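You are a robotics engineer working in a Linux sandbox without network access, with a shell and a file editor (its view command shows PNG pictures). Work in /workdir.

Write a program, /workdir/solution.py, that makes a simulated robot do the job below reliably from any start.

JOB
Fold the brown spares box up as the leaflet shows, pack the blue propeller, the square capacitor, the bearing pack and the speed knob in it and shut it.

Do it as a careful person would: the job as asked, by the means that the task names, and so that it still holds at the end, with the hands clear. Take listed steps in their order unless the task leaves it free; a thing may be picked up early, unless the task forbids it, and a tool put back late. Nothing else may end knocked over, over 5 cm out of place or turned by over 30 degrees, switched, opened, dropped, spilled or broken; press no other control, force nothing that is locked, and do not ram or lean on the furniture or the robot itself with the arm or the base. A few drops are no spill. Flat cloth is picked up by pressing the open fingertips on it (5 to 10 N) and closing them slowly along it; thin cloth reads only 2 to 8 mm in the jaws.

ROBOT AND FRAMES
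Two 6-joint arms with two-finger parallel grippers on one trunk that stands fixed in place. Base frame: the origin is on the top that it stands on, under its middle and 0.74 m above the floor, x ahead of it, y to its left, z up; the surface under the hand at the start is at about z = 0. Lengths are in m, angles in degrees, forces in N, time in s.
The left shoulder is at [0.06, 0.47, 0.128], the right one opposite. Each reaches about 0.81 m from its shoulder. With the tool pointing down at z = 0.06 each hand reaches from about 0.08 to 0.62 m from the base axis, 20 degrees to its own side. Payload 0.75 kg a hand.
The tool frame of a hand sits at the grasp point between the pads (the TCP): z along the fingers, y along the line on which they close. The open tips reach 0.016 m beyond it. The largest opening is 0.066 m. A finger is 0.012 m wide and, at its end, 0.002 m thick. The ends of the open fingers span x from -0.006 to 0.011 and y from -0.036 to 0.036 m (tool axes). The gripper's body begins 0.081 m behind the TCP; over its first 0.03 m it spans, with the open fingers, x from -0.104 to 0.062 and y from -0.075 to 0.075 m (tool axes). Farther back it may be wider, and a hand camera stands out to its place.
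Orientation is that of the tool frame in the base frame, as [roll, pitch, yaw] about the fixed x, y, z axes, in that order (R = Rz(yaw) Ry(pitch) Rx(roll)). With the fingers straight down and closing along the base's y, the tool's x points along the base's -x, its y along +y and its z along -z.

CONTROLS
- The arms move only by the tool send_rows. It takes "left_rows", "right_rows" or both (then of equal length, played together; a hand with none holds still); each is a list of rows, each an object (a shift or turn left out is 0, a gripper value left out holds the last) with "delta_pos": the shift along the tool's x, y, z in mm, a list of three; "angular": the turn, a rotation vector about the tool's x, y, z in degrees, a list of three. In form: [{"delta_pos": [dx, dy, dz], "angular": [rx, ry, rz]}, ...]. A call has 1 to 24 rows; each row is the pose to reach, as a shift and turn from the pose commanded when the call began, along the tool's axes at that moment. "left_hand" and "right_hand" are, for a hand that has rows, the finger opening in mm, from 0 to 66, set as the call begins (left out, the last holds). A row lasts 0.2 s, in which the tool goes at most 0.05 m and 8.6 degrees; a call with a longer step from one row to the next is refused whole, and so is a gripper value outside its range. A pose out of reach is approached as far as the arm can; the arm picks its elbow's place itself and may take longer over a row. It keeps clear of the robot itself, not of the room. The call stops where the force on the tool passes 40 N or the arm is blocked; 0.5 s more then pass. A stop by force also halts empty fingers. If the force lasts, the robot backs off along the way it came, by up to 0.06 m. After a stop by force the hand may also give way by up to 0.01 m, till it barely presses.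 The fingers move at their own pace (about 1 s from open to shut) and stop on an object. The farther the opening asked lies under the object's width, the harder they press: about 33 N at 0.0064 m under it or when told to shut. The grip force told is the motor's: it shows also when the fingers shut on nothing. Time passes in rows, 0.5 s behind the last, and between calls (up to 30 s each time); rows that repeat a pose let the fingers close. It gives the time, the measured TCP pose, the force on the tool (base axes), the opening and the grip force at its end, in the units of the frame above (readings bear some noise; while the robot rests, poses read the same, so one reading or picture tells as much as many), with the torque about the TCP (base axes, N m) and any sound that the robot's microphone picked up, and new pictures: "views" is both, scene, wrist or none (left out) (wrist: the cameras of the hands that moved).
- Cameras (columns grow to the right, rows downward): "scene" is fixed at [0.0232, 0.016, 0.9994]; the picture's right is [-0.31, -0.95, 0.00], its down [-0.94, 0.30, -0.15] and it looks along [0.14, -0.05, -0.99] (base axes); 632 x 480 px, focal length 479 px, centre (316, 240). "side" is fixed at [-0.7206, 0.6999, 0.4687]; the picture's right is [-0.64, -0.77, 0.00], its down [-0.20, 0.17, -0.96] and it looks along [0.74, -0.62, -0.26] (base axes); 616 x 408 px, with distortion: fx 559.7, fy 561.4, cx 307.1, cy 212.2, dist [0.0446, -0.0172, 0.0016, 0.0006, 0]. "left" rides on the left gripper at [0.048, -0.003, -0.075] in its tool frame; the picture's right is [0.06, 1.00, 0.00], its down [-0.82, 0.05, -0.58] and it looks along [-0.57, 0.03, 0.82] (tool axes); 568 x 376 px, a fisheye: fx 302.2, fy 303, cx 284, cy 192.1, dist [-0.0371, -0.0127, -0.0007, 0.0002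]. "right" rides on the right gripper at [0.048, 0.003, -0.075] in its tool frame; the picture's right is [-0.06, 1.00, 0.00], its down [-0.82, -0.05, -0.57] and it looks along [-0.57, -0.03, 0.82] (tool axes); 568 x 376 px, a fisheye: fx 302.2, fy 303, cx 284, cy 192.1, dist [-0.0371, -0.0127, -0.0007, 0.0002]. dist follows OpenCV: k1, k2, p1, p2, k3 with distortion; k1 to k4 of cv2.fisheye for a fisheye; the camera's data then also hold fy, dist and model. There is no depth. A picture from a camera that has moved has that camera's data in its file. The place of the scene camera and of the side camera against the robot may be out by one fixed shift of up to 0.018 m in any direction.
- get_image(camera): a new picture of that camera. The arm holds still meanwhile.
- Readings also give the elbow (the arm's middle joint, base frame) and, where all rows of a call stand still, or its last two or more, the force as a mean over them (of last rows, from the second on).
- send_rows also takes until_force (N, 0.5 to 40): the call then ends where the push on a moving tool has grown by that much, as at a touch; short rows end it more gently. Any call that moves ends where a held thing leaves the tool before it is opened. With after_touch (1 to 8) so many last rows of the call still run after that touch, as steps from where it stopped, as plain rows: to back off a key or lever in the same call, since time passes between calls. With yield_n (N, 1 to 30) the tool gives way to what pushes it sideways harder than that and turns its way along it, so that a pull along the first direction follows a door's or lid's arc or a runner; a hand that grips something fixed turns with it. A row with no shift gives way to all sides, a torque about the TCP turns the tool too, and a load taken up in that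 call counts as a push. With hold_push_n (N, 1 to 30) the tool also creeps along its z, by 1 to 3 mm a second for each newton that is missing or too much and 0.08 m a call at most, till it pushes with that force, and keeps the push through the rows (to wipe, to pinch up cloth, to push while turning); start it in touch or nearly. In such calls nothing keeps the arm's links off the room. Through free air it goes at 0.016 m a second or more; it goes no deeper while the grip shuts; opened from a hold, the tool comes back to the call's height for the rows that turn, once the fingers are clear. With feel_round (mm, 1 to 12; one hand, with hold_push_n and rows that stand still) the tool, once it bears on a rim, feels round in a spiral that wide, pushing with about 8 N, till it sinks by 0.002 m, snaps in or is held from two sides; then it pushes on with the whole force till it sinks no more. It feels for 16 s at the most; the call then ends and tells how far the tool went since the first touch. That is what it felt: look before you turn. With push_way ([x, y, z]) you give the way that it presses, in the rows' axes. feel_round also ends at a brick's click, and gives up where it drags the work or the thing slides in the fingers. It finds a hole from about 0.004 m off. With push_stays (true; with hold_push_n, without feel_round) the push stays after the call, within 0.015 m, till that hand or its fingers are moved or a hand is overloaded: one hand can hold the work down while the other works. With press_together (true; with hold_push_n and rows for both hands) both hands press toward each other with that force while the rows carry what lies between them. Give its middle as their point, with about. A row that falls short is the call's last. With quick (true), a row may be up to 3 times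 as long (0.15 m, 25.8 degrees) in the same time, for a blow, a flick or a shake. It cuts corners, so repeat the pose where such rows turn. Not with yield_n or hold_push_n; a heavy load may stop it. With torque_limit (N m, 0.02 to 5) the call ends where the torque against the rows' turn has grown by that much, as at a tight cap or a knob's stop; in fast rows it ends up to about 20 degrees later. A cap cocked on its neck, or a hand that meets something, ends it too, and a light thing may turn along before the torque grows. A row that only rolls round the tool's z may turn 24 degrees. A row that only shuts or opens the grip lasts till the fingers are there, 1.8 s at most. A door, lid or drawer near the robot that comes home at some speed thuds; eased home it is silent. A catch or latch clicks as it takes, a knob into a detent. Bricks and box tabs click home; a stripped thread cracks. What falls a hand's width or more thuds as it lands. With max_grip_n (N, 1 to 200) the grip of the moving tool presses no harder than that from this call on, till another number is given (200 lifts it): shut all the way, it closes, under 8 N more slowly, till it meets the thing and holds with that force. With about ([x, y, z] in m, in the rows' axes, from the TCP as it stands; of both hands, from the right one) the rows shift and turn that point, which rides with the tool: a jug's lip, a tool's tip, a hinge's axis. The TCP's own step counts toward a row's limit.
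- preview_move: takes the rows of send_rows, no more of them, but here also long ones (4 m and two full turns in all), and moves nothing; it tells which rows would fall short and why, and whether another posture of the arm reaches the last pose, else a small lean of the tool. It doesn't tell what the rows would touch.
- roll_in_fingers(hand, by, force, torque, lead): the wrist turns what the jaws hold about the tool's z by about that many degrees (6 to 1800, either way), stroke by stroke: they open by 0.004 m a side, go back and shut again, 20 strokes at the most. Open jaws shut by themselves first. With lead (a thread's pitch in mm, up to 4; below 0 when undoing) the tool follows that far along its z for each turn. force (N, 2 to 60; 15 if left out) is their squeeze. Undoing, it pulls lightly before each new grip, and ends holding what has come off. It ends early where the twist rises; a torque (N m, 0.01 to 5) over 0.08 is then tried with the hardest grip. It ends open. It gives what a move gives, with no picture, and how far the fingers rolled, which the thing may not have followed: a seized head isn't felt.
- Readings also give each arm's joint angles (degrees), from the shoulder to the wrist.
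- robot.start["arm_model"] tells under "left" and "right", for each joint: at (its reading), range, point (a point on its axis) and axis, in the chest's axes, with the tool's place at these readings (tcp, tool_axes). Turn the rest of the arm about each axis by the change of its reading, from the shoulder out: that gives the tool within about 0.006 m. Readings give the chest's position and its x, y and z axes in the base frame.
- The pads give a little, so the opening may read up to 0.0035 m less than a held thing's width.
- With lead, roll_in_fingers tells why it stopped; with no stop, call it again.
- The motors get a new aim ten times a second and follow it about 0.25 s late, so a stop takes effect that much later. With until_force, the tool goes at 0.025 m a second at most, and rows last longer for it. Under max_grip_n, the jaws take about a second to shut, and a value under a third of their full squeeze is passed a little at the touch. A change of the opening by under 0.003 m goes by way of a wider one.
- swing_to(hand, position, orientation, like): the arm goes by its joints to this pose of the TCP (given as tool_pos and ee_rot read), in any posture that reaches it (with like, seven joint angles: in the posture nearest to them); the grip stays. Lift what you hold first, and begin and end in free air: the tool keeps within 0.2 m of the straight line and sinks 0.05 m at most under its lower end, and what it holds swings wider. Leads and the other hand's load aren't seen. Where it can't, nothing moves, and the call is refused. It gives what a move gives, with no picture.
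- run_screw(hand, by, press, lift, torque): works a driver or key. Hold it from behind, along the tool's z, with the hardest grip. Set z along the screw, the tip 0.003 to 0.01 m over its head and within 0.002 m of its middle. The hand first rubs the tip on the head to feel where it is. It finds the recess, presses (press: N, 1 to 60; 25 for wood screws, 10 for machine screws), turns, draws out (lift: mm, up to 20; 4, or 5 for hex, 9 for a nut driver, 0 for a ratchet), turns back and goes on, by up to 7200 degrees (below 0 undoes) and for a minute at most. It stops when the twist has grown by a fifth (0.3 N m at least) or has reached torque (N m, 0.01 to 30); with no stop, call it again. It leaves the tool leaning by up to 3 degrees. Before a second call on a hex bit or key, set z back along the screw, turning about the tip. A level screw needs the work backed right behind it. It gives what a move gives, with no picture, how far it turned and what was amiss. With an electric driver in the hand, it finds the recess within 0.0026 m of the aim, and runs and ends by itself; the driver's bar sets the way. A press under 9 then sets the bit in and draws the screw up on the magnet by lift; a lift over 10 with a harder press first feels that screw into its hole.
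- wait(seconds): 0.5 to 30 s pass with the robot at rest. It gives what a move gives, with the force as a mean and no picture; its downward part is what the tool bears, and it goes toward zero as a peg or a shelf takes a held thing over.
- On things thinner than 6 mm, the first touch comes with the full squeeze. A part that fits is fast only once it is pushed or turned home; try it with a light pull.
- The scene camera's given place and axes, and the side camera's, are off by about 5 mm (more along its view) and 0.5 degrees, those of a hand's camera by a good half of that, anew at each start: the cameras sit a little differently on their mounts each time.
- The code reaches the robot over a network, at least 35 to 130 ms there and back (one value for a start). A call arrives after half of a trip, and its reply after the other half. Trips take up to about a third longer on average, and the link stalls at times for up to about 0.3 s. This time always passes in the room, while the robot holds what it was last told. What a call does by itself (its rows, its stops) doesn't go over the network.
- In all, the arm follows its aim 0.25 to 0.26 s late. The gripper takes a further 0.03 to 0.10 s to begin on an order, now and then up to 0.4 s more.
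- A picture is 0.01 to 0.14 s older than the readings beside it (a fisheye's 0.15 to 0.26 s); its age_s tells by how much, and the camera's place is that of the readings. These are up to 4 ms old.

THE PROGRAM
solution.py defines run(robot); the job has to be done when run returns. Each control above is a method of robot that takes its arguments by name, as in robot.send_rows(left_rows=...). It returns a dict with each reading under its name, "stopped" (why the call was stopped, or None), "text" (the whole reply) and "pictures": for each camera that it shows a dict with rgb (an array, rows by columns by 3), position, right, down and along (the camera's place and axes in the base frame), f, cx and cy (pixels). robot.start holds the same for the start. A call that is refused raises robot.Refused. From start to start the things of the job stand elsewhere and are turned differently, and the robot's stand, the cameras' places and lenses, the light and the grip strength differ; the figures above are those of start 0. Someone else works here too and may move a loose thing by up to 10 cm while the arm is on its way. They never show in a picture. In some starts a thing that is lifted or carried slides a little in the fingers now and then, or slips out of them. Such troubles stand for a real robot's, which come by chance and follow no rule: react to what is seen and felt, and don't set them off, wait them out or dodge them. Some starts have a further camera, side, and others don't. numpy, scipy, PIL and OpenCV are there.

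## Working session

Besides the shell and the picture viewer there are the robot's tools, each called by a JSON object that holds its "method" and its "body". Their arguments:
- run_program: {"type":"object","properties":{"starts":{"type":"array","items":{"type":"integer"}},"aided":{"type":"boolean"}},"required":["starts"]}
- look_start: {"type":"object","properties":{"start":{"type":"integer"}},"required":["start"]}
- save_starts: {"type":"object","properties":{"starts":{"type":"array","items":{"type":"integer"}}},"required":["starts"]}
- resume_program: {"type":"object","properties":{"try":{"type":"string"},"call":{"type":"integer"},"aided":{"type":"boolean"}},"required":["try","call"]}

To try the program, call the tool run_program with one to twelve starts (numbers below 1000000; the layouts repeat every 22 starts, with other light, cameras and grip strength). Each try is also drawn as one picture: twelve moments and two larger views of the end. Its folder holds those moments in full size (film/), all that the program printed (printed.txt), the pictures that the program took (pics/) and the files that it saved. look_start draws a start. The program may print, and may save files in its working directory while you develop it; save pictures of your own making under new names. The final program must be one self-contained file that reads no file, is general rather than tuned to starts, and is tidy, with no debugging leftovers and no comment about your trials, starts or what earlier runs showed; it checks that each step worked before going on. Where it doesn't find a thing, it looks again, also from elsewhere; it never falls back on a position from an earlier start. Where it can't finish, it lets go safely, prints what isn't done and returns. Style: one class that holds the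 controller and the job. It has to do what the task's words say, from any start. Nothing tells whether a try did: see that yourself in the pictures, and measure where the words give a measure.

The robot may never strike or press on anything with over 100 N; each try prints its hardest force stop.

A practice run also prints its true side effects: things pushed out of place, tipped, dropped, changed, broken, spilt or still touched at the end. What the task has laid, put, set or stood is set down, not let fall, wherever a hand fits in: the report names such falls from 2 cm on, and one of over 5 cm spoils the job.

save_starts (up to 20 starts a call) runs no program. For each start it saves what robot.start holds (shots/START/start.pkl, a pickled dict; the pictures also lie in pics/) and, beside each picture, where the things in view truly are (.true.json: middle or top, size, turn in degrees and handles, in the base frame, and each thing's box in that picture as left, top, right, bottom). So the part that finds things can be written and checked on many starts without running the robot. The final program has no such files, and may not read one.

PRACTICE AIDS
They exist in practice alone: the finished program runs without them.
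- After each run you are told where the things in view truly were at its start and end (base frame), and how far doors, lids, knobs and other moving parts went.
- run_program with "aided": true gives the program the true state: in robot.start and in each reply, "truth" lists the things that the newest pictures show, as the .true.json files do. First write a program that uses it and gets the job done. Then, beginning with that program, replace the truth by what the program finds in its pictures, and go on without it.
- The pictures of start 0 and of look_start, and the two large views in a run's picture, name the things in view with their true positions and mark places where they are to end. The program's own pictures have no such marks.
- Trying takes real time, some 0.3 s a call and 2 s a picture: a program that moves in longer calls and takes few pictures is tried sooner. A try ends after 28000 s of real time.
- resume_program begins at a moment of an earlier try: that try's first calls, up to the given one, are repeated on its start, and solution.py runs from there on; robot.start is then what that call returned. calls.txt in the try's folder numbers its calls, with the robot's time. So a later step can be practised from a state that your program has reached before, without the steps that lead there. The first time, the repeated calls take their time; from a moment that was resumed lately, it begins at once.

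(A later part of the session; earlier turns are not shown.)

```bash
cd /workdir && sed -n 1,460p dev/main.py
```

```text
"""Folds the spares box, packs the four spares in it and shuts it.

Lengths are in mm, angles in degrees, forces in N.  The bench frame is the robot's base frame,
mirrored in y if need be so that the front of the box faces -y.  The arm on that side is the front
hand, the other one the back hand.  The box frame lies under the middle of the box's floor, with y
toward the lid; FAR and NEAR are its +x and -x sides.

A crease that is held for some seconds keeps about 0.6 of its angle, so panels are folded well past
the angle at which they are to stay.
"""
import contextlib
import itertools
import re

import cv2
import numpy as np
from scipy.ndimage import map_coordinates
from scipy.spatial.transform import Rotation

X, Y, Z = np.eye(3)
NO_FORCE = np.zeros(3)
HANDS = ("left", "right")
FAR, NEAR = 1, -1
BACK, FRONT = 1, -1

# The arms' soft joints: lag from friction (degrees), sag (degrees per N m), stiffness (N m per radian).
JOINTS = [0, 1, 3, 4, 5, 6]
LAG = np.array([0.33, 0.17, 0.45, 0.155, 0.125, 0.30])
LAG_PER_LOAD = np.array([0, 0.07, 0, 0, 0, 0])
SAG_PER_LOAD = np.array([0, 0.142, 0.14, 0, 0.4, 0])
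STIFFNESS = np.array([64., 230, 200, 100, 140, 10])

# Tool frame: the point between the fingertips, and points that bound the rest of the gripper.
TIP = np.array([3.3, 0, 16.6])
HULL = np.array([(x, y, z) for z in (-81, -140) for x, reach in ((-104, 22), (-65, 22), (-28, 72), (30, 72), (62, 15))
                 for y in np.linspace(-reach, reach, 5)])


def both_halves(half):
    return half + [(-x, y) for x, y in reversed(half)]


def blank_panels():
    """The flat blank: for each panel its parent, a point on its crease, the crease's axis and its outline."""
    panels = {
        "floor": (None, (0, 0), X, both_halves([(86.5, -79.2), (86.5, 79.1)])),
        "front": ("floor", (0, -79.2), -X, both_halves([(88, -127.1), (88, -79.2)])),
        "rim": ("front", (0, -127.1), -X, both_halves([(84.9, -133.8), (84.9, -127.1)])),
        "inner": ("rim", (0, -133.8), -X, both_halves([(28, -179.3), (31, -181.6), (64, -181.6), (67, -179.3),
                                                       (80.7, -179.3), (83.5, -133.8)])),
        "back": ("floor", (0, 79.1), X, both_halves([(88, 79.1), (88, 127.1)])),
        "lid": ("back", (0, 127.1), X, both_halves([(81.7, 127.1), (81.7, 275)])),
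        "flap": ("lid", (0, 275), X, both_halves([(77, 275), (65, 315)]))}
    for d in (FAR, NEAR):
        side = [(86.5, -75.7), (134.7, -75.7), (134.7, 75.7), (86.5, 75.7)]
        wing = [(81.7, 134), (96, 141), (110, 158), (121.5, 178), (121.5, 255), (81.7, 267)]
        panels["side", d] = ("floor", (d * 86.5, 0), -d * Y, np.multiply(side, (d, 1)))
        panels["wing", d] = ("lid", (d * 81.7, 0), -d * Y, np.multiply(wing, (d, 1)))
        for e, end in ((FRONT, 134.8), (BACK, 131.5)):
            ear = [(90, 75.7), (132.5, 75.7), (132.5, end - 19.7), (121.5, end), (90, end)]
            panels["ear", d, e] = (("side", d), (0, e * 75.7), e * X, np.multiply(ear, (d, e)))
    return panels


def unit(v):
    v = np.asarray(v, float)
    return v / (np.linalg.norm(v, axis=-1, keepdims=True) + 1e-12)


def rot(axis, degrees):
    x, y, z = axis
    k = np.array([[0, -z, y], [z, 0, -x], [-y, x, 0]])
    a = np.radians(degrees)
    return np.eye(3) + np.sin(a) * k + (1 - np.cos(a)) * k @ k


def pose(p=(0, 0, 0), r=np.eye(3)):
    m = np.eye(4)
    m[:3, :3], m[:3, 3] = r, p
    return m


def lying(x, y, yaw):
    return pose([x, y, 0], rot(Z, yaw))


def inv(m):
    return pose(-m[:3, :3].T @ m[:3, 3], m[:3, :3].T)


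def at(m, points):
    return np.asarray(points) @ m[:3, :3].T + m[:3, 3]


def hinge(point, axis, degrees):
    r = rot(axis, degrees)
    return pose(point - r @ point, r)


def arc(point, axis, start, end, m):
    """The poses through which m passes as it turns about a hinge."""
    angles = np.linspace(start, end, int(np.ceil(abs(end - start) / 6)) + 1)[1:]
    return [hinge(point, axis, a) @ m for a in angles]


def twist(x):
    return pose(x[:3], Rotation.from_rotvec(x[3:6], degrees=True).as_matrix())


def turn_of(m):
    return Rotation.from_matrix(m[:3, :3]).as_rotvec(degrees=True)


def squared(columns):
    u, _, v = np.linalg.svd(np.array(columns).T)
    return u @ v


def blend(a, b, t):
    r = a[:3, :3] @ Rotation.from_rotvec(t * turn_of(inv(a) @ b), degrees=True).as_matrix()
    return pose((1 - t) * a[:3, 3] + t * b[:3, 3], r)


def hand(p, yaw=90, lean=0, finger=0, tilt=0):
    """The tool pose that puts a fingertip at p.

    At yaw 0 the jaws close along y; lean lays the wrist toward -y and tilt toward +x; finger is the
    tip's distance from the middle of the jaws.
    """
    r = rot(Y, tilt) @ rot(X, lean) @ rot(Z, yaw) @ np.diag([-1., 1, -1])
    return pose(p - r @ (TIP + finger * Y), r)


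def drawn_back(m, distance):
    return m @ pose(-distance * Z)


def along_outline(outline, step=5):
    """Points along a closed outline and its direction at each; the direction is zero at the corners."""
    points, ways = [], []
    for a, b in zip(np.array(outline), np.roll(outline, -1, 0)):
        for t in np.linspace(0, 1, max(1, int(np.linalg.norm(b - a) / step)), endpoint=False):
            points.append([*(a + t * (b - a)), 0])
            ways.append([*unit(b - a) * (t > 0), 0])
    return np.array(points), np.array(ways)


def spun(part, times):
    return np.vstack([np.array(part) @ rot(Z, 360 * k / times)[:2, :2].T for k in range(times)])


def fill(image, outline, value=1):
    return cv2.fillPoly(image, [np.int32(np.round(16 * outline[:, :2]))], value, shift=4)


PANELS = blank_panels()
EDGES = {name: along_outline(panel[3]) for name, panel in PANELS.items()}
WORK_PLACE = np.array([185., -40, 4])
LID_PLACES = {NEAR: np.array([188., -28, 1]), FAR: np.array([172., -28, 14])}
FINGER_ROOM = both_halves([(70, -215), (145, -160), (145, 0)])

# Each spare: its outline, the turn after which it looks the same, the ways across it in which the jaws can
# close (direction, width), its place in the box (x, y, yaw), the yaw at which the hand has room there, and the
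# score from which a match in a picture is beyond doubt.
BLADE = [(12, -6), (21, -10), (31, -18), (41, -23), (48, -19), (53, -6), (53, 6), (48, 19), (41, 23), (31, 18),
         (21, 10), (12, 6), (6.5, 11.3)]
SPARES = {
    "speed knob": dict(outline=spun([(17, 0)], 24), radius=17, period=5, across=[(a, 34) for a in range(0, 180, 30)],
                       goal=(5, -42, 0), hand=90, sure=1.5),
    "square capacitor": dict(outline=spun([(19, -15), (19, 15)], 2), radius=24, period=180, across=[(90, 30), (0, 38)],
                             goal=(53, -22, 0), hand=0, sure=1.3),
    "bearing pack": dict(outline=spun([(22.5, -17), (22.5, 17)], 2), radius=28, period=180, across=[(90, 34), (0, 45)],
                         goal=(50, 27, 0), hand=0, sure=1.3),
    "blue propeller": dict(outline=spun(BLADE, 3), radius=54, period=120, across=[(a, 26) for a in (30, 90, 150)],
                           goal=(-31, 4, 0), hand=30, sure=1.25)}
LIKELY = 1.05
GRASP_HEIGHT = 8
SETTING_TIME = 8
ABOVE_LID = hand([0, 230, 270], 0, -20)

# The part of the bench that is searched, as a grid of points.
CELL = 1.5
BENCH = np.dstack(np.meshgrid(np.arange(-180, 540, CELL), np.arange(-660, 660, CELL), [0.]))


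class Trouble(Exception):
    """A step did not go as planned."""


class BoxPacker:
    def __init__(self, robot):
        self.robot = robot
        self.reply = robot.start
        self.build_arms(1)
        self.offset = {h: np.zeros(6) for h in HANDS}
        self.mount = {name: np.zeros(6) for name in (*HANDS, "scene")}
        self.grey = {name: self.grey_of(robot.start["pictures"][name]["rgb"]) for name in self.mount}
        self.aim, self.sent, self.lag, self.push = {}, {}, {}, {}
        for h in HANDS:
            self.take_over(h)
        self.place = WORK_PLACE.copy()
        self.fold = {name: np.zeros(1) for name in PANELS}
        self.spares = {}
        self.bare = np.zeros(BENCH.shape[:2], bool)
        self.album = []
        self.clicked = False

    # ------------------------------------------------------------------ the arms' model

    def build_arms(self, sign):
        """Sets up the bench frame, with y multiplied by sign, and both arms' kinematics in it."""
        start = self.robot.start
        self.mirror = np.diag([1., sign, 1, 1])
        self.back, self.front = HANDS[::sign]
        chest = self.mirror @ pose(1000 * np.array(start["chest position"]), squared(start["chest axes"]))
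        self.arm = {}
        for h in HANDS:
            m = start["arm_model"][h]
            self.arm[h] = dict(at=np.array(m["at"])[JOINTS], range=np.array(m["range"])[JOINTS],
                               point=at(chest, 1000 * np.array(m["point"])[JOINTS]),
                               axis=sign * unit(np.array(m["axis"])[JOINTS]) @ chest[:3, :3].T,
                               tool=chest @ pose(1000 * np.array(m["tcp"]), squared(m["tool_axes"])) @ self.mirror)

    def mirrored(self, m):
        return self.mirror @ m @ self.mirror

    def chain(self, h, q):
        """The tool's pose, and a point on each joint's axis and its direction."""
        arm, m, points, ways = self.arm[h], np.eye(4), [], []
        for point, axis, angle in zip(arm["point"], arm["axis"], q - arm["at"]):
            points.append(at(m, point))
            ways.append(m[:3, :3] @ axis)
            m = m @ hinge(point, axis, angle)
        return m @ arm["tool"], np.array(points), np.array(ways)

    def solve(self, h, goal, q):
        q = np.array(q, float)
        for _ in range(50):
            m, points, ways = self.chain(h, q)
            miss = np.r_[(goal[:3, 3] - m[:3, 3]) / 1000, np.radians(turn_of(goal @ inv(m)))]
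            if abs(miss).max() < 2e-5:
                break
            jac = np.vstack([np.cross(ways, m[:3, 3] - points).T / 1000, ways.T])
            step = np.degrees(np.linalg.solve(jac.T @ jac + 1e-6 * np.eye(6), jac.T @ miss))
            q += step * min(1, 15 / abs(step).max())
        return q

    def posture(self, h, goal, near):
        """The joint readings, close to those given, at which the tool truly is at goal; None if there are none."""
        q = self.solve(h, goal, near + self.offset[h])
        reached = np.linalg.norm(self.chain(h, q)[0][:3, 3] - goal[:3, 3]) < 0.5
        q -= self.offset[h]
        low, high = self.arm[h]["range"].T
        return q if reached and (q > low + 1.5).all() and (q < high - 1.5).all() else None

    def natural_posture(self, h, goal):
        out = at(goal, -200 * Z) - self.arm[h]["point"][1]
        bearing = np.degrees(np.arctan2(out[1], out[0])) * self.arm[h]["axis"][0][2]
        roll = turn_of(inv(self.chain(h, np.array([bearing, 10, 80, 0, 90, 0]))[0]) @ goal)[2]
        return self.posture(h, goal, np.array([bearing, 10, 80, 0, 90, roll * self.arm[h]["axis"][0][2]]))

    def is_handy(self, h, goal):
        """Whether the arm reaches goal with room to its own shoulder and to the mast."""
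        body = np.vstack([at(goal, HULL), at(goal, TIP)])
        if (not 215 < np.linalg.norm(at(goal, -200 * Z) - self.arm[h]["point"][1]) < 585
                or np.hypot(body[:, 0], body[:, 1]).min() < 50):
            return False
        q = self.natural_posture(h, goal)
        return q is not None and abs(q[5]) < 165 and 15 < q[4] < 121

    def read_pose(self, h):
        r = Rotation.from_euler("xyz", self.reply[h + "_ee_rot"], degrees=True).as_matrix()
        return self.mirrored(pose(1000 * np.array(self.reply[h + "_tool_pos"]), r))

    def read_joints(self, h):
        return self.solve(h, self.read_pose(h), np.array(self.reply[h + "_joint angles"])[JOINTS])

    def opening(self, h):
        return 1000 * self.reply[h + "_width"]

    def tool(self, h):
        """Where the tool is."""
        return self.chain(h, self.read_joints(h) + self.offset[h])[0]

    def goal(self, h):
        """Where the tool is meant to be."""
        return self.chain(h, self.aim[h] + self.offset[h])[0]

    def command(self, h, q, lag=0, push=NO_FORCE):
        """The base-frame pose to command so that the soft joints come to rest at q, pushing with a force."""
        m, points, ways = self.chain(h, q)
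        masses = (((points[1] + points[2]) / 2, 0.8, 1), ((points[2] + points[4]) / 2, 0.75, 2),
                  (at(m, [-10, 0, -125]), 0.9, 5))
        load = -0.00981 * sum(kg * np.cross(ways, p - points)[:, 2] * (np.arange(6) <= last) for p, kg, last in masses)
        press = np.degrees(np.cross(ways, at(m, TIP) - points) @ (push + Z) / 1000 / STIFFNESS)
        return self.mirrored(self.chain(h, q + lag * (LAG + LAG_PER_LOAD * abs(load)) - SAG_PER_LOAD * load + press)[0])

    # ------------------------------------------------------------------ moving

    def call(self, control, **arguments):
        self.reply = getattr(self.robot, control)(**arguments)
        self.clicked |= "click" in self.reply["text"]

    def take_over(self, h):
        """Goes on from where the arm has stopped."""
        self.aim[h], self.lag[h], self.push[h] = self.read_joints(h), np.zeros(6), NO_FORCE
        self.sent[h] = self.command(h, self.aim[h])

    def anchor(self, h):
        """Rows are relative, and stops and grips shift the pose that they start from; this makes it a known one."""
        with contextlib.suppress(self.robot.Refused):
            self.call("swing_to", hand=h, position=(self.sent[h][:3, 3] / 1000).tolist(),
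                      orientation=Rotation.from_matrix(self.sent[h][:3, :3]).as_euler("xyz", degrees=True).tolist(),
                      like=np.insert(self.aim[h], 2, 0).tolist())

    def plan_rows(self, h, poses, push):
        q, lag, sent, rows = self.aim[h], self.lag[h], self.sent[h], []
        for i, m in enumerate(poses):
            new = self.posture(h, m, q)
            if new is None:
                raise Trouble(f"the {h} hand cannot reach its pose")
            q, lag = new, np.clip(lag + (new - q) / 0.1, -1, 1)
            force = self.push[h] + (push - self.push[h]) * min(1, (i + 1) / 3)
            wanted = self.command(h, q, lag, force)
            sent = blend(sent, wanted, 8.4 / max(8.4, np.linalg.norm(turn_of(inv(sent) @ wanted))))
            rows.append((sent, q, lag, force))
        return rows

    def move(self, paths, speed=150, spin=35, grip=None, push=None, hold=0, carrying=False):
        """Takes hands along paths of bench-frame poses; grip and push give openings and lasting forces by hand."""
        grip, push = grip or {}, push or {}
        paths = {h: [self.goal(h), *np.reshape(paths.get(h, self.goal(h)), (-1, 4, 4))] for h in {*paths, *grip, *push}}
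        poses = {h: [] for h in paths}
        for legs in zip(*(zip(path, path[1:]) for path in paths.values())):
            seconds = max(max(np.linalg.norm(a[:3, 3] - b[:3, 3]) / speed, np.linalg.norm(turn_of(inv(a) @ b)) / spin)
                          for a, b in legs)
            count = max(1, int(np.ceil(seconds / 0.2 - 0.05)))
            for h, (a, b) in zip(paths, legs):
                poses[h] += [blend(a, b, (k + 1) / count) for k in range(count)]
        rows = {h: self.plan_rows(h, p + p[-1:] * max(hold, 3 - len(p) if push else 0), push.get(h, self.push[h]))
                for h, p in poses.items()}
        self.play(rows, grip, carrying)

    def play(self, rows, grip, carrying):
        first, count = 0, max(map(len, rows.values()))
        while first < count:
            arguments = {h + "_hand": float(np.clip(width, 0, 66)) for h, width in grip.items()}
            for h in rows:
                part = rows[h][first:first + 24]
                steps = [inv(self.sent[h]) @ row[0] for row in part]
                arguments[h + "_rows"] = [{"delta_pos": s[:3, 3].tolist(), "angular": turn_of(s).tolist()} for s in steps]
            self.call("send_rows", **arguments)
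            for h in rows:
                self.sent[h], self.aim[h], self.lag[h], self.push[h] = rows[h][first:first + 24][-1]
            stop = self.reply["stopped"]
            if stop and "left the tool" in stop and not carrying:
                first = min(first + int(re.search(r"row (\d+)", stop + " row 24")[1]), count - 1)
                for h in HANDS:
                    rows.setdefault(h, [(self.sent[h], self.aim[h], self.lag[h], self.push[h])] * count)
                    self.take_over(h)
            elif stop or "out of reach" in self.reply["text"]:
                for h in HANDS:
                    self.take_over(h)
                raise Trouble(stop or "a pose was out of reach")
            else:
                first, grip = first + 24, {}

    @property
    def box(self):
        return lying(*self.place)

    def go(self, h, path=None, grip=None, push=None, **options):
        """Moves one hand; the path and the force are in the box frame."""
        self.move({h: self.goal(h) if path is None else self.box @ path}, grip=None if grip is None else {h: grip},
                  push=None if push is None else {h: self.box[:3, :3] @ push}, **options)

    def here(self, h):
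        return inv(self.box) @ self.goal(h)

    def tip(self, h):
        return at(inv(self.box) @ self.tool(h), TIP)

    def pause(self, seconds):
        self.call("wait", seconds=seconds)

    def rise(self, h, height=70):
        """Eases off any push, then goes straight up."""
        m = self.here(h)
        way, easing = max(0, height - at(m, TIP)[2]), 4 * self.push[h].any()
        if way > 1 or easing:
            self.go(h, [m] * easing + [pose(way * Z) @ m], push=NO_FORCE)

    def travel(self, h, goal, **options):
        """Goes to a bench-frame pose round the arm's own shoulder, with the fingertips changing height evenly."""
        q = self.natural_posture(h, goal)
        if q is None:
            raise Trouble(f"the {h} hand cannot reach its pose")
        postures = np.linspace(self.aim[h], q, 2 + int(abs(q - self.aim[h]).max() / 20))
        path = np.array([self.chain(h, q + self.offset[h])[0] for q in postures])
        heights = np.array([at(m, TIP)[2] for m in path])
        path[:, 2, 3] += np.linspace(heights[0], heights[-1], len(path)) - heights
        self.move({h: path[1:]}, **options)
        self.anchor(h)

    def let_go(self, h):
        """Frees a hand from whatever it was doing and takes it up, as far as that is possible."""
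        for motion in (lambda: self.go(h, push=NO_FORCE, grip=self.opening(h) + 14, hold=3),
                       lambda: self.go(h, drawn_back(self.here(h), 45), speed=60),
                       lambda: self.rise(h, 110), lambda: self.anchor(h)):
            with contextlib.suppress(Trouble, self.robot.Refused):
                motion()

    def persist(self, attempt, failure, tries=4):
        """Repeats attempt(number of the try) until it tells of success."""
        for number in range(tries):
            try:
                if attempt(number):
                    return
            except Trouble as trouble:
                print(f"Trying again, because {trouble}.")
                for h in HANDS:
                    self.let_go(h)
        raise Trouble(failure)

    def stand_by(self, h):
        end = FRONT if h == self.front else BACK
        self.rise(h, 150)
        self.travel(h, hand([265, 420 * end, 190], 0), speed=200)

    # ------------------------------------------------------------------ seeing

    @staticmethod
    def grey_of(rgb):
        """The tint in which a camera shows grey things."""
        pixels = cv2.blur(np.float32(rgb), (5, 5)).reshape(-1, 3)
        light = pixels.mean(1)
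        grey = (light > 25) & (np.ptp(pixels, axis=1) < 0.34 * light)
        return np.median(pixels[grey] / light[grey, None], 0)

    def picture(self, name):
        view = dict(self.robot.get_image(camera=name)["pictures"][name], name=name, place=self.place)
        seat = self.mirror @ pose(1000 * np.array(view["position"]), squared([view[k] for k in ("right", "down", "along")]))
        if name in HANDS:
            view.update(joints=self.read_joints(name), opening=self.opening(name))
            seat = inv(self.read_pose(name)) @ seat
        return self.develop(dict(view, seat=seat))

    def develop(self, view):
        """Adds colour channels to a view; "card" is 1 on card, -1 off it and 0 where a gripper may hide it."""
        red, green, blue = cv2.split(cv2.GaussianBlur(np.float32(view["rgb"] / self.grey[view["name"]]), (0, 0), 0.8))
        light = red + green + blue
        warm = (red - blue) / (light + 10)
        dark = light < 0.5 * np.percentile(light, 75)
        card = np.clip((warm - 0.075) / 0.035, -1, 1)
        card[(card < 0) & (dark | (warm < -0.08))] = 0
        return dict(view, light=light, warm=warm, green=(green - red) / (light + 10), dark=dark, card=card)

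    def camera(self, view):
        name = view["name"]
        m = view["seat"] @ twist(self.mount[name])
```

```bash
cd /workdir && sed -n 460,880p dev/main.py
```

```text
        m = view["seat"] @ twist(self.mount[name])
        return self.chain(name, view["joints"] + self.offset[name])[0] @ m if name in HANDS else m

    def pixels(self, view, points):
        """Where bench-frame points show in a picture."""
        x, y, z = np.moveaxis(at(inv(self.camera(view)), points), -1, 0)
        k = view.get("dist", np.zeros(5))
        if view.get("model") == "fisheye":
            r = np.hypot(x, y) + 1e-9
            t = np.minimum(np.arctan2(r, z), 1.45)
            s = t * np.polyval([*k[3::-1], 1], t * t) / r
            a, b = x * s, y * s
        else:
            a, b = x / z, y / z
            r2 = a * a + b * b
            s = np.polyval([k[4], k[1], k[0], 1], r2)
            a, b = (a * s + 2 * k[2] * a * b + k[3] * (r2 + 2 * a * a), b * s + 2 * k[3] * a * b + k[2] * (r2 + 2 * b * b))
        return np.stack([view["f"] * a + view["cx"], view.get("fy", view["f"]) * b + view["cy"]], -1)

    def from_above(self, view, image, grid):
        """An image of a view resampled on a grid of points; NaN outside the picture and behind the fingers."""
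        top = cv2.remap(np.float32(image), np.float32(self.pixels(view, grid)), None, cv2.INTER_LINEAR, borderValue=np.nan)
        if view["name"] in HANDS:
            x, y, z = np.moveaxis(at(inv(self.camera(view)), grid) @ view["seat"][:3, :3].T, -1, 0)
            top[((x < -0.38 * z) & (45 * abs(y) > (8 - view["opening"] / 2) * x)) | (np.hypot(x, y) > 1.2 * z)] = np.nan
        return top

    @staticmethod
    def match(evidence, grid, outlines, yaws, margin):
        """The score (2 at best) and the x, y and yaw at which a shape has most evidence inside and least around it."""
        evidence = cv2.GaussianBlur(np.nan_to_num(evidence), (0, 0), 1.0)
        reach = int((max(np.linalg.norm(o, axis=1).max() for o in outlines) + margin) / CELL) + 2
        best = (-np.inf, None)
        for yaw in yaws:
            inside = np.zeros((2 * reach + 1,) * 2, np.uint8)
            for outline in outlines:
                fill(inside, outline @ rot(Z, yaw)[:2, :2].T / CELL + reach)
            around = (cv2.distanceTransform(1 - inside, cv2.DIST_L2, 5) < margin / CELL) & (inside == 0)
            scores = cv2.filter2D(evidence, -1, inside / inside.sum() - around / around.sum(), borderType=cv2.BORDER_CONSTANT)
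            if scores.max() > best[0]:
                best = (scores.max(), np.array([*grid.reshape(-1, 3)[scores.argmax(), :2], yaw]))
        return best

    def panel(self, name, **angles):
        """Takes points of the flat blank to where they are in the box frame, at the known or the given angles."""
        parent, point, axis, _ = PANELS[name]
        if parent is None:
            return np.eye(4)
        return self.panel(parent, **angles) @ hinge([*point, 1.5], axis, angles.get(name, self.angle(name)))

    def angle(self, name):
        return self.fold[name][0]

    def card_edges(self, place):
        """Points along every panel's edge, on its outer and on its inner face, and the edge's direction."""
        frames = [lying(*place) @ self.panel(name) for name in EDGES]
        faces = [np.vstack([at(m, p + z * Z) for m, (p, _) in zip(frames, EDGES.values())]) for z in (0, 3)]
        return np.array(faces), np.vstack([way @ m[:3, :3].T for m, (_, way) in zip(frames, EDGES.values())])

    def silhouette(self, view):
        mask = np.zeros(view["card"].shape, np.uint8)
        for face in self.pixels(view, self.card_edges(view["place"])[0]):
            for outline in np.split(face, np.cumsum([len(p) for p, _ in EDGES.values()])[:-1]):
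                fill(mask, outline)
        return mask

    def find_edges(self, view, reach):
        """Pairs points on the model's silhouette with card edges within reach pixels of them."""
        faces, ways = self.card_edges(view["place"])
        uv, mask = self.pixels(view, faces), self.silhouette(view)
        across = unit(self.pixels(view, faces[0] + ways) - uv[0])[:, ::-1] * [1, -1]
        index, normal = np.tile(np.arange(len(ways)), 2), np.vstack([across, -across])
        face = (uv[:, index] * normal).sum(-1).argmax(0)
        start = uv[face, index]

        def probe(image, steps, order):
            spots = start[:, None] + np.array(steps)[:, None] * normal[:, None]
            return map_coordinates(np.float32(image), [spots[..., 1], spots[..., 0]], order=order, cval=np.nan)

        keep = (probe(mask, [-4, -2, 2, 4, 7], 0) == [1, 1, 0, 0, 0]).all(1)
        index, normal, face, start = index[keep], normal[keep], face[keep], start[keep]
        steps = np.arange(-reach - 4, reach + 5)
        warm, card = probe(np.clip(view["warm"], -0.02, 0.17), steps, 1), probe(view["card"], steps, 1)
        drop = np.nan_to_num(warm[:, 3:-5] - warm[:, 5:-3])
        good = (card[:, :-8] > 0.3) & (card[:, 8:] < -0.5) & (drop > 0.015)
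        k = (drop * good * (1 - 0.5 * (steps[4:-4] / reach) ** 2))[:, 1:-1].argmax(1) + 1
        before, peak, after = (drop[np.arange(len(k)), k + j] for j in (-1, 0, 1))
        shift = k - reach + np.clip(0.5 * (after - before) / np.maximum(2 * peak - before - after, 1e-6), -1, 1)
        keep = good[np.arange(len(k)), k]
        return face[keep], index[keep], (start + shift[:, None] * normal)[keep], normal[keep]

    def fit(self, views, unknowns, reaches):
        """Adjusts arrays in place, each given with its spread, until the model's edges lie on the pictures'.

        Returns the share of the edges that then fit, for each view.
        """
        slots = [(array, i) for array, _ in unknowns for i in range(len(array))]
        spread = np.concatenate([np.broadcast_to(s, len(array)) for array, s in unknowns])
        moved = np.zeros(len(slots))

        def misses():
            faces = {key: self.card_edges(place)[0] for key, place in {id(v["place"]): v["place"] for v in views}.items()}
            return [((found - self.pixels(v, faces[id(v["place"])][face, index])) * normal).sum(1)
                    for v, (face, index, found, normal) in zip(views, pairs)]

        for reach in reaches:
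            pairs = [self.find_edges(v, reach if v["name"] in HANDS else max(3, reach // 2)) for v in views]
            miss, slopes = np.concatenate(misses()), []
            for array, i in slots:
                array[i] += 0.01
                slopes.append((miss - np.concatenate(misses())) / 0.01)
                array[i] -= 0.01
            jac, step = np.array(slopes).T, np.zeros(len(slots))
            for scale in (reach, reach / 2, reach / 4, reach / 6):
                weight = 0.1 / (1 + ((miss - jac @ step) / max(scale, 1)) ** 2)
                step = np.linalg.solve(jac.T @ (jac * weight[:, None]) + np.diag(spread ** -2.),
                                       jac.T @ (weight * miss) - moved / spread ** 2)
            for (array, i), change in zip(slots, step):
                array[i] += change
            moved += step
        return np.array([(abs(m) < 2.5).sum() / (len(m) + 5) for m in misses()])

    def survey(self, h, *creases):
        """Measures where the box is, and the angles of creases, each given as (panel, expected, least, most)."""
        self.go(h, hold=2)
        views = [self.picture(h), self.picture("scene")]
        for name, expected, _, _ in creases:
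            self.fold[name][0] = expected
        for reaches in ((16, 10, 6), (70, 50, 30, 16, 10)):
            self.fit(views, [(self.place, [20, 20, 8])], reaches)
            for name, expected, least, most in creases:
                def cover(angle):
                    self.fold[name][0] = angle
                    return sum((v["card"] * self.silhouette(v)).sum() for v in views) - 4 * abs(angle - expected)

                self.fold[name][0] = max([expected, *range(least, most + 1, 4)], key=cover)
            unknowns = [(self.place, [20, 20, 8]), *((self.fold[crease[0]], 6) for crease in creases)]
            if self.fit(views, unknowns, (16, 10, 6, 4)).min() > 0.6:
                return
        raise Trouble("the box does not look as it should")

    def look_from(self, h, point, distance, attitudes):
        """Aims a hand's camera at a point in the first handy attitude (yaw, lean, tilt); None if there is none."""
        for yaw, lean, tilt in attitudes:
            m = hand(point, yaw, lean, 0, tilt) @ pose(TIP - [48, 0, -75] - distance * unit([-0.4, 0, 1]))
            if self.is_handy(h, m) and self.sprawl(m) < 150:
                self.travel(h, m, grip={h: 66}, hold=3)
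                return self.picture(h)
        return None

    @staticmethod
    def sprawl(m):
        """How far the gripper sticks out toward the things that stand along the long sides of the bench."""
        body = at(m, np.vstack([HULL, TIP]))
        return (abs(body[:, 0] - 150) - 0.7 * body[:, 2]).max()

    # ------------------------------------------------------------------ getting ready

    def find_blank(self):
        """Finds the flat blank in the scene picture, with the arms out of the way."""
        for h in HANDS:
            self.stand_by(h)
        for _ in range(3):
            view = self.picture("scene")
            score, place = self.match(self.from_above(view, view["card"], BENCH), BENCH,
                                      [np.array(p[3]) for p in PANELS.values()], range(-180, 180, 4), 25)
            if score > 0.9:
                self.place = view["place"] = place
                self.fit([view], [(place, 20)], (20, 12, 6))
                return view
        raise Trouble("the flat box is not in sight")

    def calibrate(self, attitudes):
        """Finds the blank, and from pictures of it the errors of the joint readings and of the cameras' mounts."""
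        for _ in range(3):
            views = [self.find_blank()]
            for h, end in ((self.front, FRONT), (self.back, BACK)):
                for yaw, lean, tilt, out, distance in attitudes:
                    point = np.clip(at(self.box, [0, 40 + end * out, 0]), [130, -200, 0], [220, 30 + 100 * (end + 1), 0])
                    views.append(self.look_from(h, point, distance, [(-end * yaw, -end * (lean + more), tilt * share)
                                                                     for more, share in ((0, 1), (12, 0.5), (25, 0))]))
                self.stand_by(h)
            views = [v for v in views if v]
            places = {id(v["place"]): v["place"] for v in self.album + views}
            unknowns = [*((place, 30) for place in places.values()), (self.mount["scene"], [15] * 3 + [0.6] * 3)]
            for h in HANDS:
                unknowns += [(self.offset[h], 2), (self.mount[h], [2] * 3 + [0.3] * 3)]
            before = [array.copy() for array, _ in unknowns]
            shares = self.fit(self.album + views, unknowns, (60, 45, 30, 20, 12, 8, 5, 4))
            if np.percentile(shares[-len(views):], 20) > 0.6:
                self.album += views
                self.place = self.place.copy()
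                return
            for (array, _), old in zip(unknowns, before):
                array[:] = old
        raise Trouble("the pictures of the flat box do not agree")

    def get_bearings(self):
        for h in HANDS:
            self.anchor(h)
        self.find_blank()
        if abs(self.place[2]) > 90:
            self.build_arms(-1)
        self.calibrate([(0, 0, 20, 130, 300), (45, 25, -15, 90, 290), (90, -10, 0, 150, 280), (140, 25, 10, 90, 290),
                        (75, 15, 25, 110, 320)])

    # ------------------------------------------------------------------ the spares

    def spot(self, view, names, around, reach):
        """The best match for each named spare within reach of a point; also notes where the bench is bare."""
        low = np.maximum(0, (around[:2] - reach - BENCH[0, 0, :2]) / CELL).astype(int)
        window = np.s_[low[1]:low[1] + int(2 * reach / CELL), low[0]:low[0] + int(2 * reach / CELL)]
        grid = BENCH[window] + 11 * Z
        light, warm, green = (self.from_above(view, view[k], grid) for k in ("light", "warm", "green"))
        grey = (abs(warm) < 0.06) & (abs(green) < 0.04)
        light = light / np.median(np.append(light[grey & (self.from_above(view, view["dark"], grid) < 0.5)], 400))
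        unprinted = cv2.morphologyEx(np.nan_to_num(light, nan=1), cv2.MORPH_OPEN, np.ones((9, 9), np.uint8))
        printed = cv2.dilate(cv2.blur(1 - unprinted / np.fmax(light, unprinted + 0.01), (9, 9)), np.ones((21, 21), np.uint8))
        nearby = cv2.medianBlur(np.uint8(100 * np.where(grey, np.clip(unprinted, 0.1, 2), 1.1)), 71) / 100
        neutral = (0.08 - np.maximum(abs(warm), abs(green))) / 0.02
        signs = {"blue propeller": (-warm - 0.12) / 0.05,
                 "bearing pack": np.minimum(green - 0.06, green + warm - 0.01) / 0.03,
                 "square capacitor": np.min([(0.62 - unprinted / nearby) / 0.1, (printed - 0.15) / 0.1, neutral], 0),
                 "speed knob": np.minimum((light - 1.15) / 0.08, neutral)}
        self.bare[window] |= grey & (light > 0.65) & (light < 1.25)
        found = {}
        for name in names:
            sign = np.nan_to_num(np.clip(signs[name], -1, 1))
            sign = cv2.morphologyEx(np.float32(sign), cv2.MORPH_CLOSE, np.ones((5, 5), np.uint8))
            found[name] = self.match(sign, grid, [SPARES[name]["outline"]], range(0, SPARES[name]["period"], 5), 8)
        return found

    def look_down(self, point, distance, slant=0):
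        tilts = sorted((0, -15, 15, -28, 28), key=lambda tilt: abs(tilt - slant))
        attitudes = [(yaw, lean, tilt) for lean in (-10, 5, 20, -30) for tilt in tilts for yaw in (90, 45, 135)]
        return self.look_from(self.front, np.array([*point[:2], 0]), distance, attitudes)

    def search(self, names):
        """Looks over the bench in front of the box, and farther afield while a spare is still missing."""
        near = [(260, -420), (300, -220), (180, -130), (70, -220), (180, -320)]
        wide = [(-20, -250), (120, -20), (300, -20), (420, -200), (420, -400), (280, -560)]
        best = dict.fromkeys(names, (0, None))
        self.bare[:] = False
        self.rise(self.front, 150)
        for point in np.array(near + wide, float):
            if tuple(point) in wide and all(best[name][0] > SPARES[name]["sure"] for name in names):
                break
            view = self.look_down(point, 330)
            for name, found in self.spot(view, names, point, 220).items() if view else ():
                best[name] = max(best[name], found, key=lambda f: f[0])
        for name, (score, place) in best.items():
            if score < LIKELY:
                raise Trouble(f"the {name} is not in sight")
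            self.spares[name] = place

    def locate(self, name):
        """Looks closely at a spare, from several sides if a lamp glares on it, and follows it if it has been moved."""
        for _ in range(3):
            before = 0
            for slant in (0, -24, 24, 0):
                last = self.spares[name]
                view = self.look_down(last, 220, slant * (before < SPARES[name]["sure"]))
                score, place = self.spot(view, [name], last, 170)[name] if view else (0, None)
                if score > LIKELY:
                    agrees = np.linalg.norm(place[:2] - last[:2]) < 20
                    self.spares[name] = last if agrees and score < before - 0.1 else place
                    if agrees and (before or score > SPARES[name]["sure"]):
                        return
                    before = score
            self.search([name])
        raise Trouble(f"the {name} cannot be seen well enough")

    def best_grasp(self, name, upright):
        """The roomiest handy grasp as (pose, width), or None; an upright one suits the spare's place in the box."""
        x, y, yaw = self.spares[name]
        others = [at(lying(*place), along_outline(SPARES[other]["outline"])[0])[:, :2]
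                  for other, place in self.spares.items() if other != name]
        others = np.vstack([*others, spun([(42, 0)], 36), self.arm[self.front]["point"][0][:2] + spun([(100, 0)], 90)])
        across = [(way, width) for way, width in SPARES[name]["across"] if not upright or width == SPARES[name]["across"][0][1]]
        grasps = []
        for (way, width), flip, lean in itertools.product(across, (-90, 90), (0,) if upright else (0, 20, -20, 35, -35)):
            m = hand([x, y, GRASP_HEIGHT], yaw + way + flip)
            m = hinge([x, y, GRASP_HEIGHT], m[:3, 1], lean) @ m
            tips = at(m, TIP + np.outer([-1, 1], Y) * (width / 2 + 12))[:, None, :2]
            room = np.linalg.norm(others - tips, axis=2).min()
            turn = np.linalg.norm(turn_of(inv(self.goal(self.front)) @ m))
            grasps.append((abs(lean) + width + turn / 10 + 6 * max(0, 15 - room) + max(0, self.sprawl(m) - 170), m, width))
        return next(((m, width) for _, m, width in sorted(grasps, key=lambda g: g[0]) if self.is_handy(self.front, m)), None)

    def pick(self, name, grasp):
        """Grips a spare and returns the tool's pose relative to it."""
        h, (m, width) = self.front, grasp
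        self.travel(h, pose(55 * Z) @ m, grip={h: 66}, hold=3)
        score, place = self.spot(self.picture(h), [name], self.spares[name], 90)[name]
        if score > 0.95 and np.linalg.norm((place - self.spares[name])[:2]) > 12:
            raise Trouble(f"the {name} has moved")
        self.move({h: pose(25 * Z) @ m}, grip={h: width + 15}, speed=60)
        self.move({h: m}, speed=40, hold=1)
        self.move({}, grip={h: 0}, hold=4)
        if self.opening(h) < 12:
            raise Trouble(f"the {name} is not between the fingers")
        return inv(lying(*self.spares[name])) @ m

    def carry(self, name, path):
        """Takes the held spare along tool poses and sets it down at the last, or else back where it was."""
        h, behind = self.front, [self.goal(self.front)]
        try:
            for m in [pose(36 * Z) @ behind[0], *path[:-1], pose(34 * Z) @ path[-1], pose(8 * Z) @ path[-1]]:
                self.travel(h, m, speed=110, carrying=True)
                behind.insert(0, m)
                if self.opening(h) < 12:
                    raise Trouble(f"the {name} has slipped out")
            behind = path[-1:]
        finally:
            if self.opening(h) > 12:
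                self.move({h: behind}, speed=30, hold=2)
                self.move({}, grip={h: self.opening(h) + 8}, hold=3)
            self.spares[name][:2] = at(self.tool(h), TIP)[:2]
        self.move({h: pose(60 * Z) @ path[-1]}, speed=80)

    @staticmethod
    def cross_out(cells, place, outline):
        fill(cells, (at(lying(*place), np.insert(outline, 2, 0, 1)) - BENCH[0, 0]) / CELL, 0)

    def work_room(self, places):
        """For each point of the bench, the distance to the room that the blank needs at these places."""
        free = np.ones(BENCH.shape[:2], np.uint8)
        for place, outline in itertools.product(places, [p[3] for p in PANELS.values()] + [FINGER_ROOM]):
            self.cross_out(free, place, outline)
        return cv2.distanceTransform(free, cv2.DIST_L2, 5) * CELL

    def park(self, name, room):
        """Moves a spare to a bare spot that is easy to reach and out of the box's way."""
        h, radius = self.front, SPARES[name]["radius"]
        self.locate(name)
        grasp = self.best_grasp(name, upright=False)
        if grasp is None:
            raise Trouble(f"the {name} is out of reach")
        x, y = BENCH[..., 0], BENCH[..., 1]
        bare = cv2.morphologyEx(np.uint8(self.bare), cv2.MORPH_CLOSE, np.ones((5, 5), np.uint8))
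        for other in self.spares.keys() - {name}:
            self.cross_out(bare, self.spares[other], SPARES[other]["outline"])
        gap = np.minimum(cv2.distanceTransform(bare, cv2.DIST_L2, 5) * CELL, room) - radius
        out = np.linalg.norm(BENCH[..., :2] - self.arm[h]["point"][0][:2], axis=2)
        way = np.linalg.norm(BENCH[..., :2] - self.spares[name][:2], axis=2)
        table_end = max(self.card_edges(place)[0][..., 0].max() for place in (self.place, WORK_PLACE))
        allowed = (out > 197) & (x > 60) & (x < table_end - 35) & (y > -515)
        merit = np.where(allowed, np.minimum(gap, 18) - way / 50, -np.inf)
        spot = BENCH.reshape(-1, 3)[merit.argmax()]
        held = inv(lying(*self.spares[name])) @ grasp[0]
        places = [np.array([*spot[:2], self.spares[name][2] + turn]) for turn in (0, -30, 30, -60, 60, -90, 90, -135, 135)]
        place = next((p for p in places if self.is_handy(h, lying(*p) @ held)), None)
        if merit.max() < -2 or place is None:
            raise Trouble(f"there is no room to put the {name} aside")
        self.pick(name, grasp)
        self.carry(name, [lying(*place) @ held])
        self.spares[name] = place
        return True

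    def clear_bench(self):
        """Puts aside the spares that lie where the blank will be slid and folded."""
        for _ in range(4):
            self.search(list(SPARES))
            room = self.work_room(np.linspace(self.place, WORK_PLACE, 12))
            cells = {name: np.int32((p[:2] - BENCH[0, 0, :2]) / CELL) for name, p in self.spares.items()}
            in_the_way = [name for name, (i, j) in cells.items() if room[j, i] < SPARES[name]["radius"] + 8]
            if not in_the_way:
                return
            for name in reversed(in_the_way):
                self.persist(lambda _: self.park(name, room), f"the {name} could not be put aside", 6)
        raise Trouble("the spares stay in the way")

    def slide_blank(self, number):
        """Slides the blank, under two fingertips, to where both hands reach all of it."""
        if number:
            self.find_blank()
        self.rise(self.front, 110)
        self.travel(self.front, hand(at(self.box, [0, -140, 0]) * [0.5, 1, 0] + [95, 0, 130], 90, 20), grip={self.front: 66})
        self.survey(self.front)
        if (abs(self.place - WORK_PLACE) < np.multiply([4, 6, 1.5], 1 + number / 4)).all():
            return True
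        paths = {}
        for h, y, leans in ((self.front, -140, (20, 35)), (self.back, 110, (-20, 0, 12, 24))):
            spot = [np.clip(170 - at(self.box, [0, y, 0])[0], -60, 60), y, 3]
            points = [at(lying(*place), spot) for place in np.linspace(self.place, WORK_PLACE, 5)]
            lean = next((a for a in leans if self.is_handy(h, hand(points[0], 0, a))), leans[-1])
            paths[h] = [hand(p, 0, lean) for p in points]
            self.travel(h, pose(100 * Z) @ paths[h][0], grip={h: 0})
        self.move({h: pose(15 * Z) @ path[0] for h, path in paths.items()}, speed=100)
        self.move({h: path[0] for h, path in paths.items()}, speed=40)
        force = 9 + 2 * number
        self.move({}, push=dict.fromkeys(HANDS, -force * Z))
        self.move(paths, speed=30, hold=1,
                  push={h: force * (0.5 * unit(path[-1][:3, 3] - path[0][:3, 3]) - Z) for h, path in paths.items()})
        self.move({}, push=dict.fromkeys(HANDS, NO_FORCE))
        self.move({h: pose(60 * Z) @ path[-1] for h, path in paths.items()}, speed=80)
        return False

    def position_blank(self):
        self.persist(self.slide_blank, "the flat box does not slide to the middle", 7)
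        self.calibrate([(0, 0, 25, 130, 260), (0, 35, -25, 130, 240), (50, -15, -20, 150, 230), (100, 0, 0, 170, 200),
                        (150, 20, 10, 110, 260), (90, 45, 0, 60, 230), (60, 15, 30, 60, 300), (-45, 10, 0, 130, 240)])

    # ------------------------------------------------------------------ holding the box

    def hover(self, h, m, grip):
        """Goes over the walls to a box-frame pose."""
        self.rise(h, np.clip(at(m, TIP)[2], 70, 150))
        self.travel(h, self.box @ m, grip={h: grip})

    def inspect(self, h, *creases):
        """Surveys the box from above the end of it that is nearest to the hand."""
        _, y, z = self.card_edges((0, 0, 0))[0].T
        more = max(0, z.max() - 55)
        self.hover(h, hand([0, y.min() + 10 + 0.8 * more, 150 + more], 90, more / 8) if h == self.front
                   else hand([0, y.max() - 30, 295], -90), 66)
        self.survey(h, *creases)

    def press(self, h, x, y, force):
        """Holds the box down with shut fingertips on its floor."""
        lean = 22 if h == self.front else -32
```

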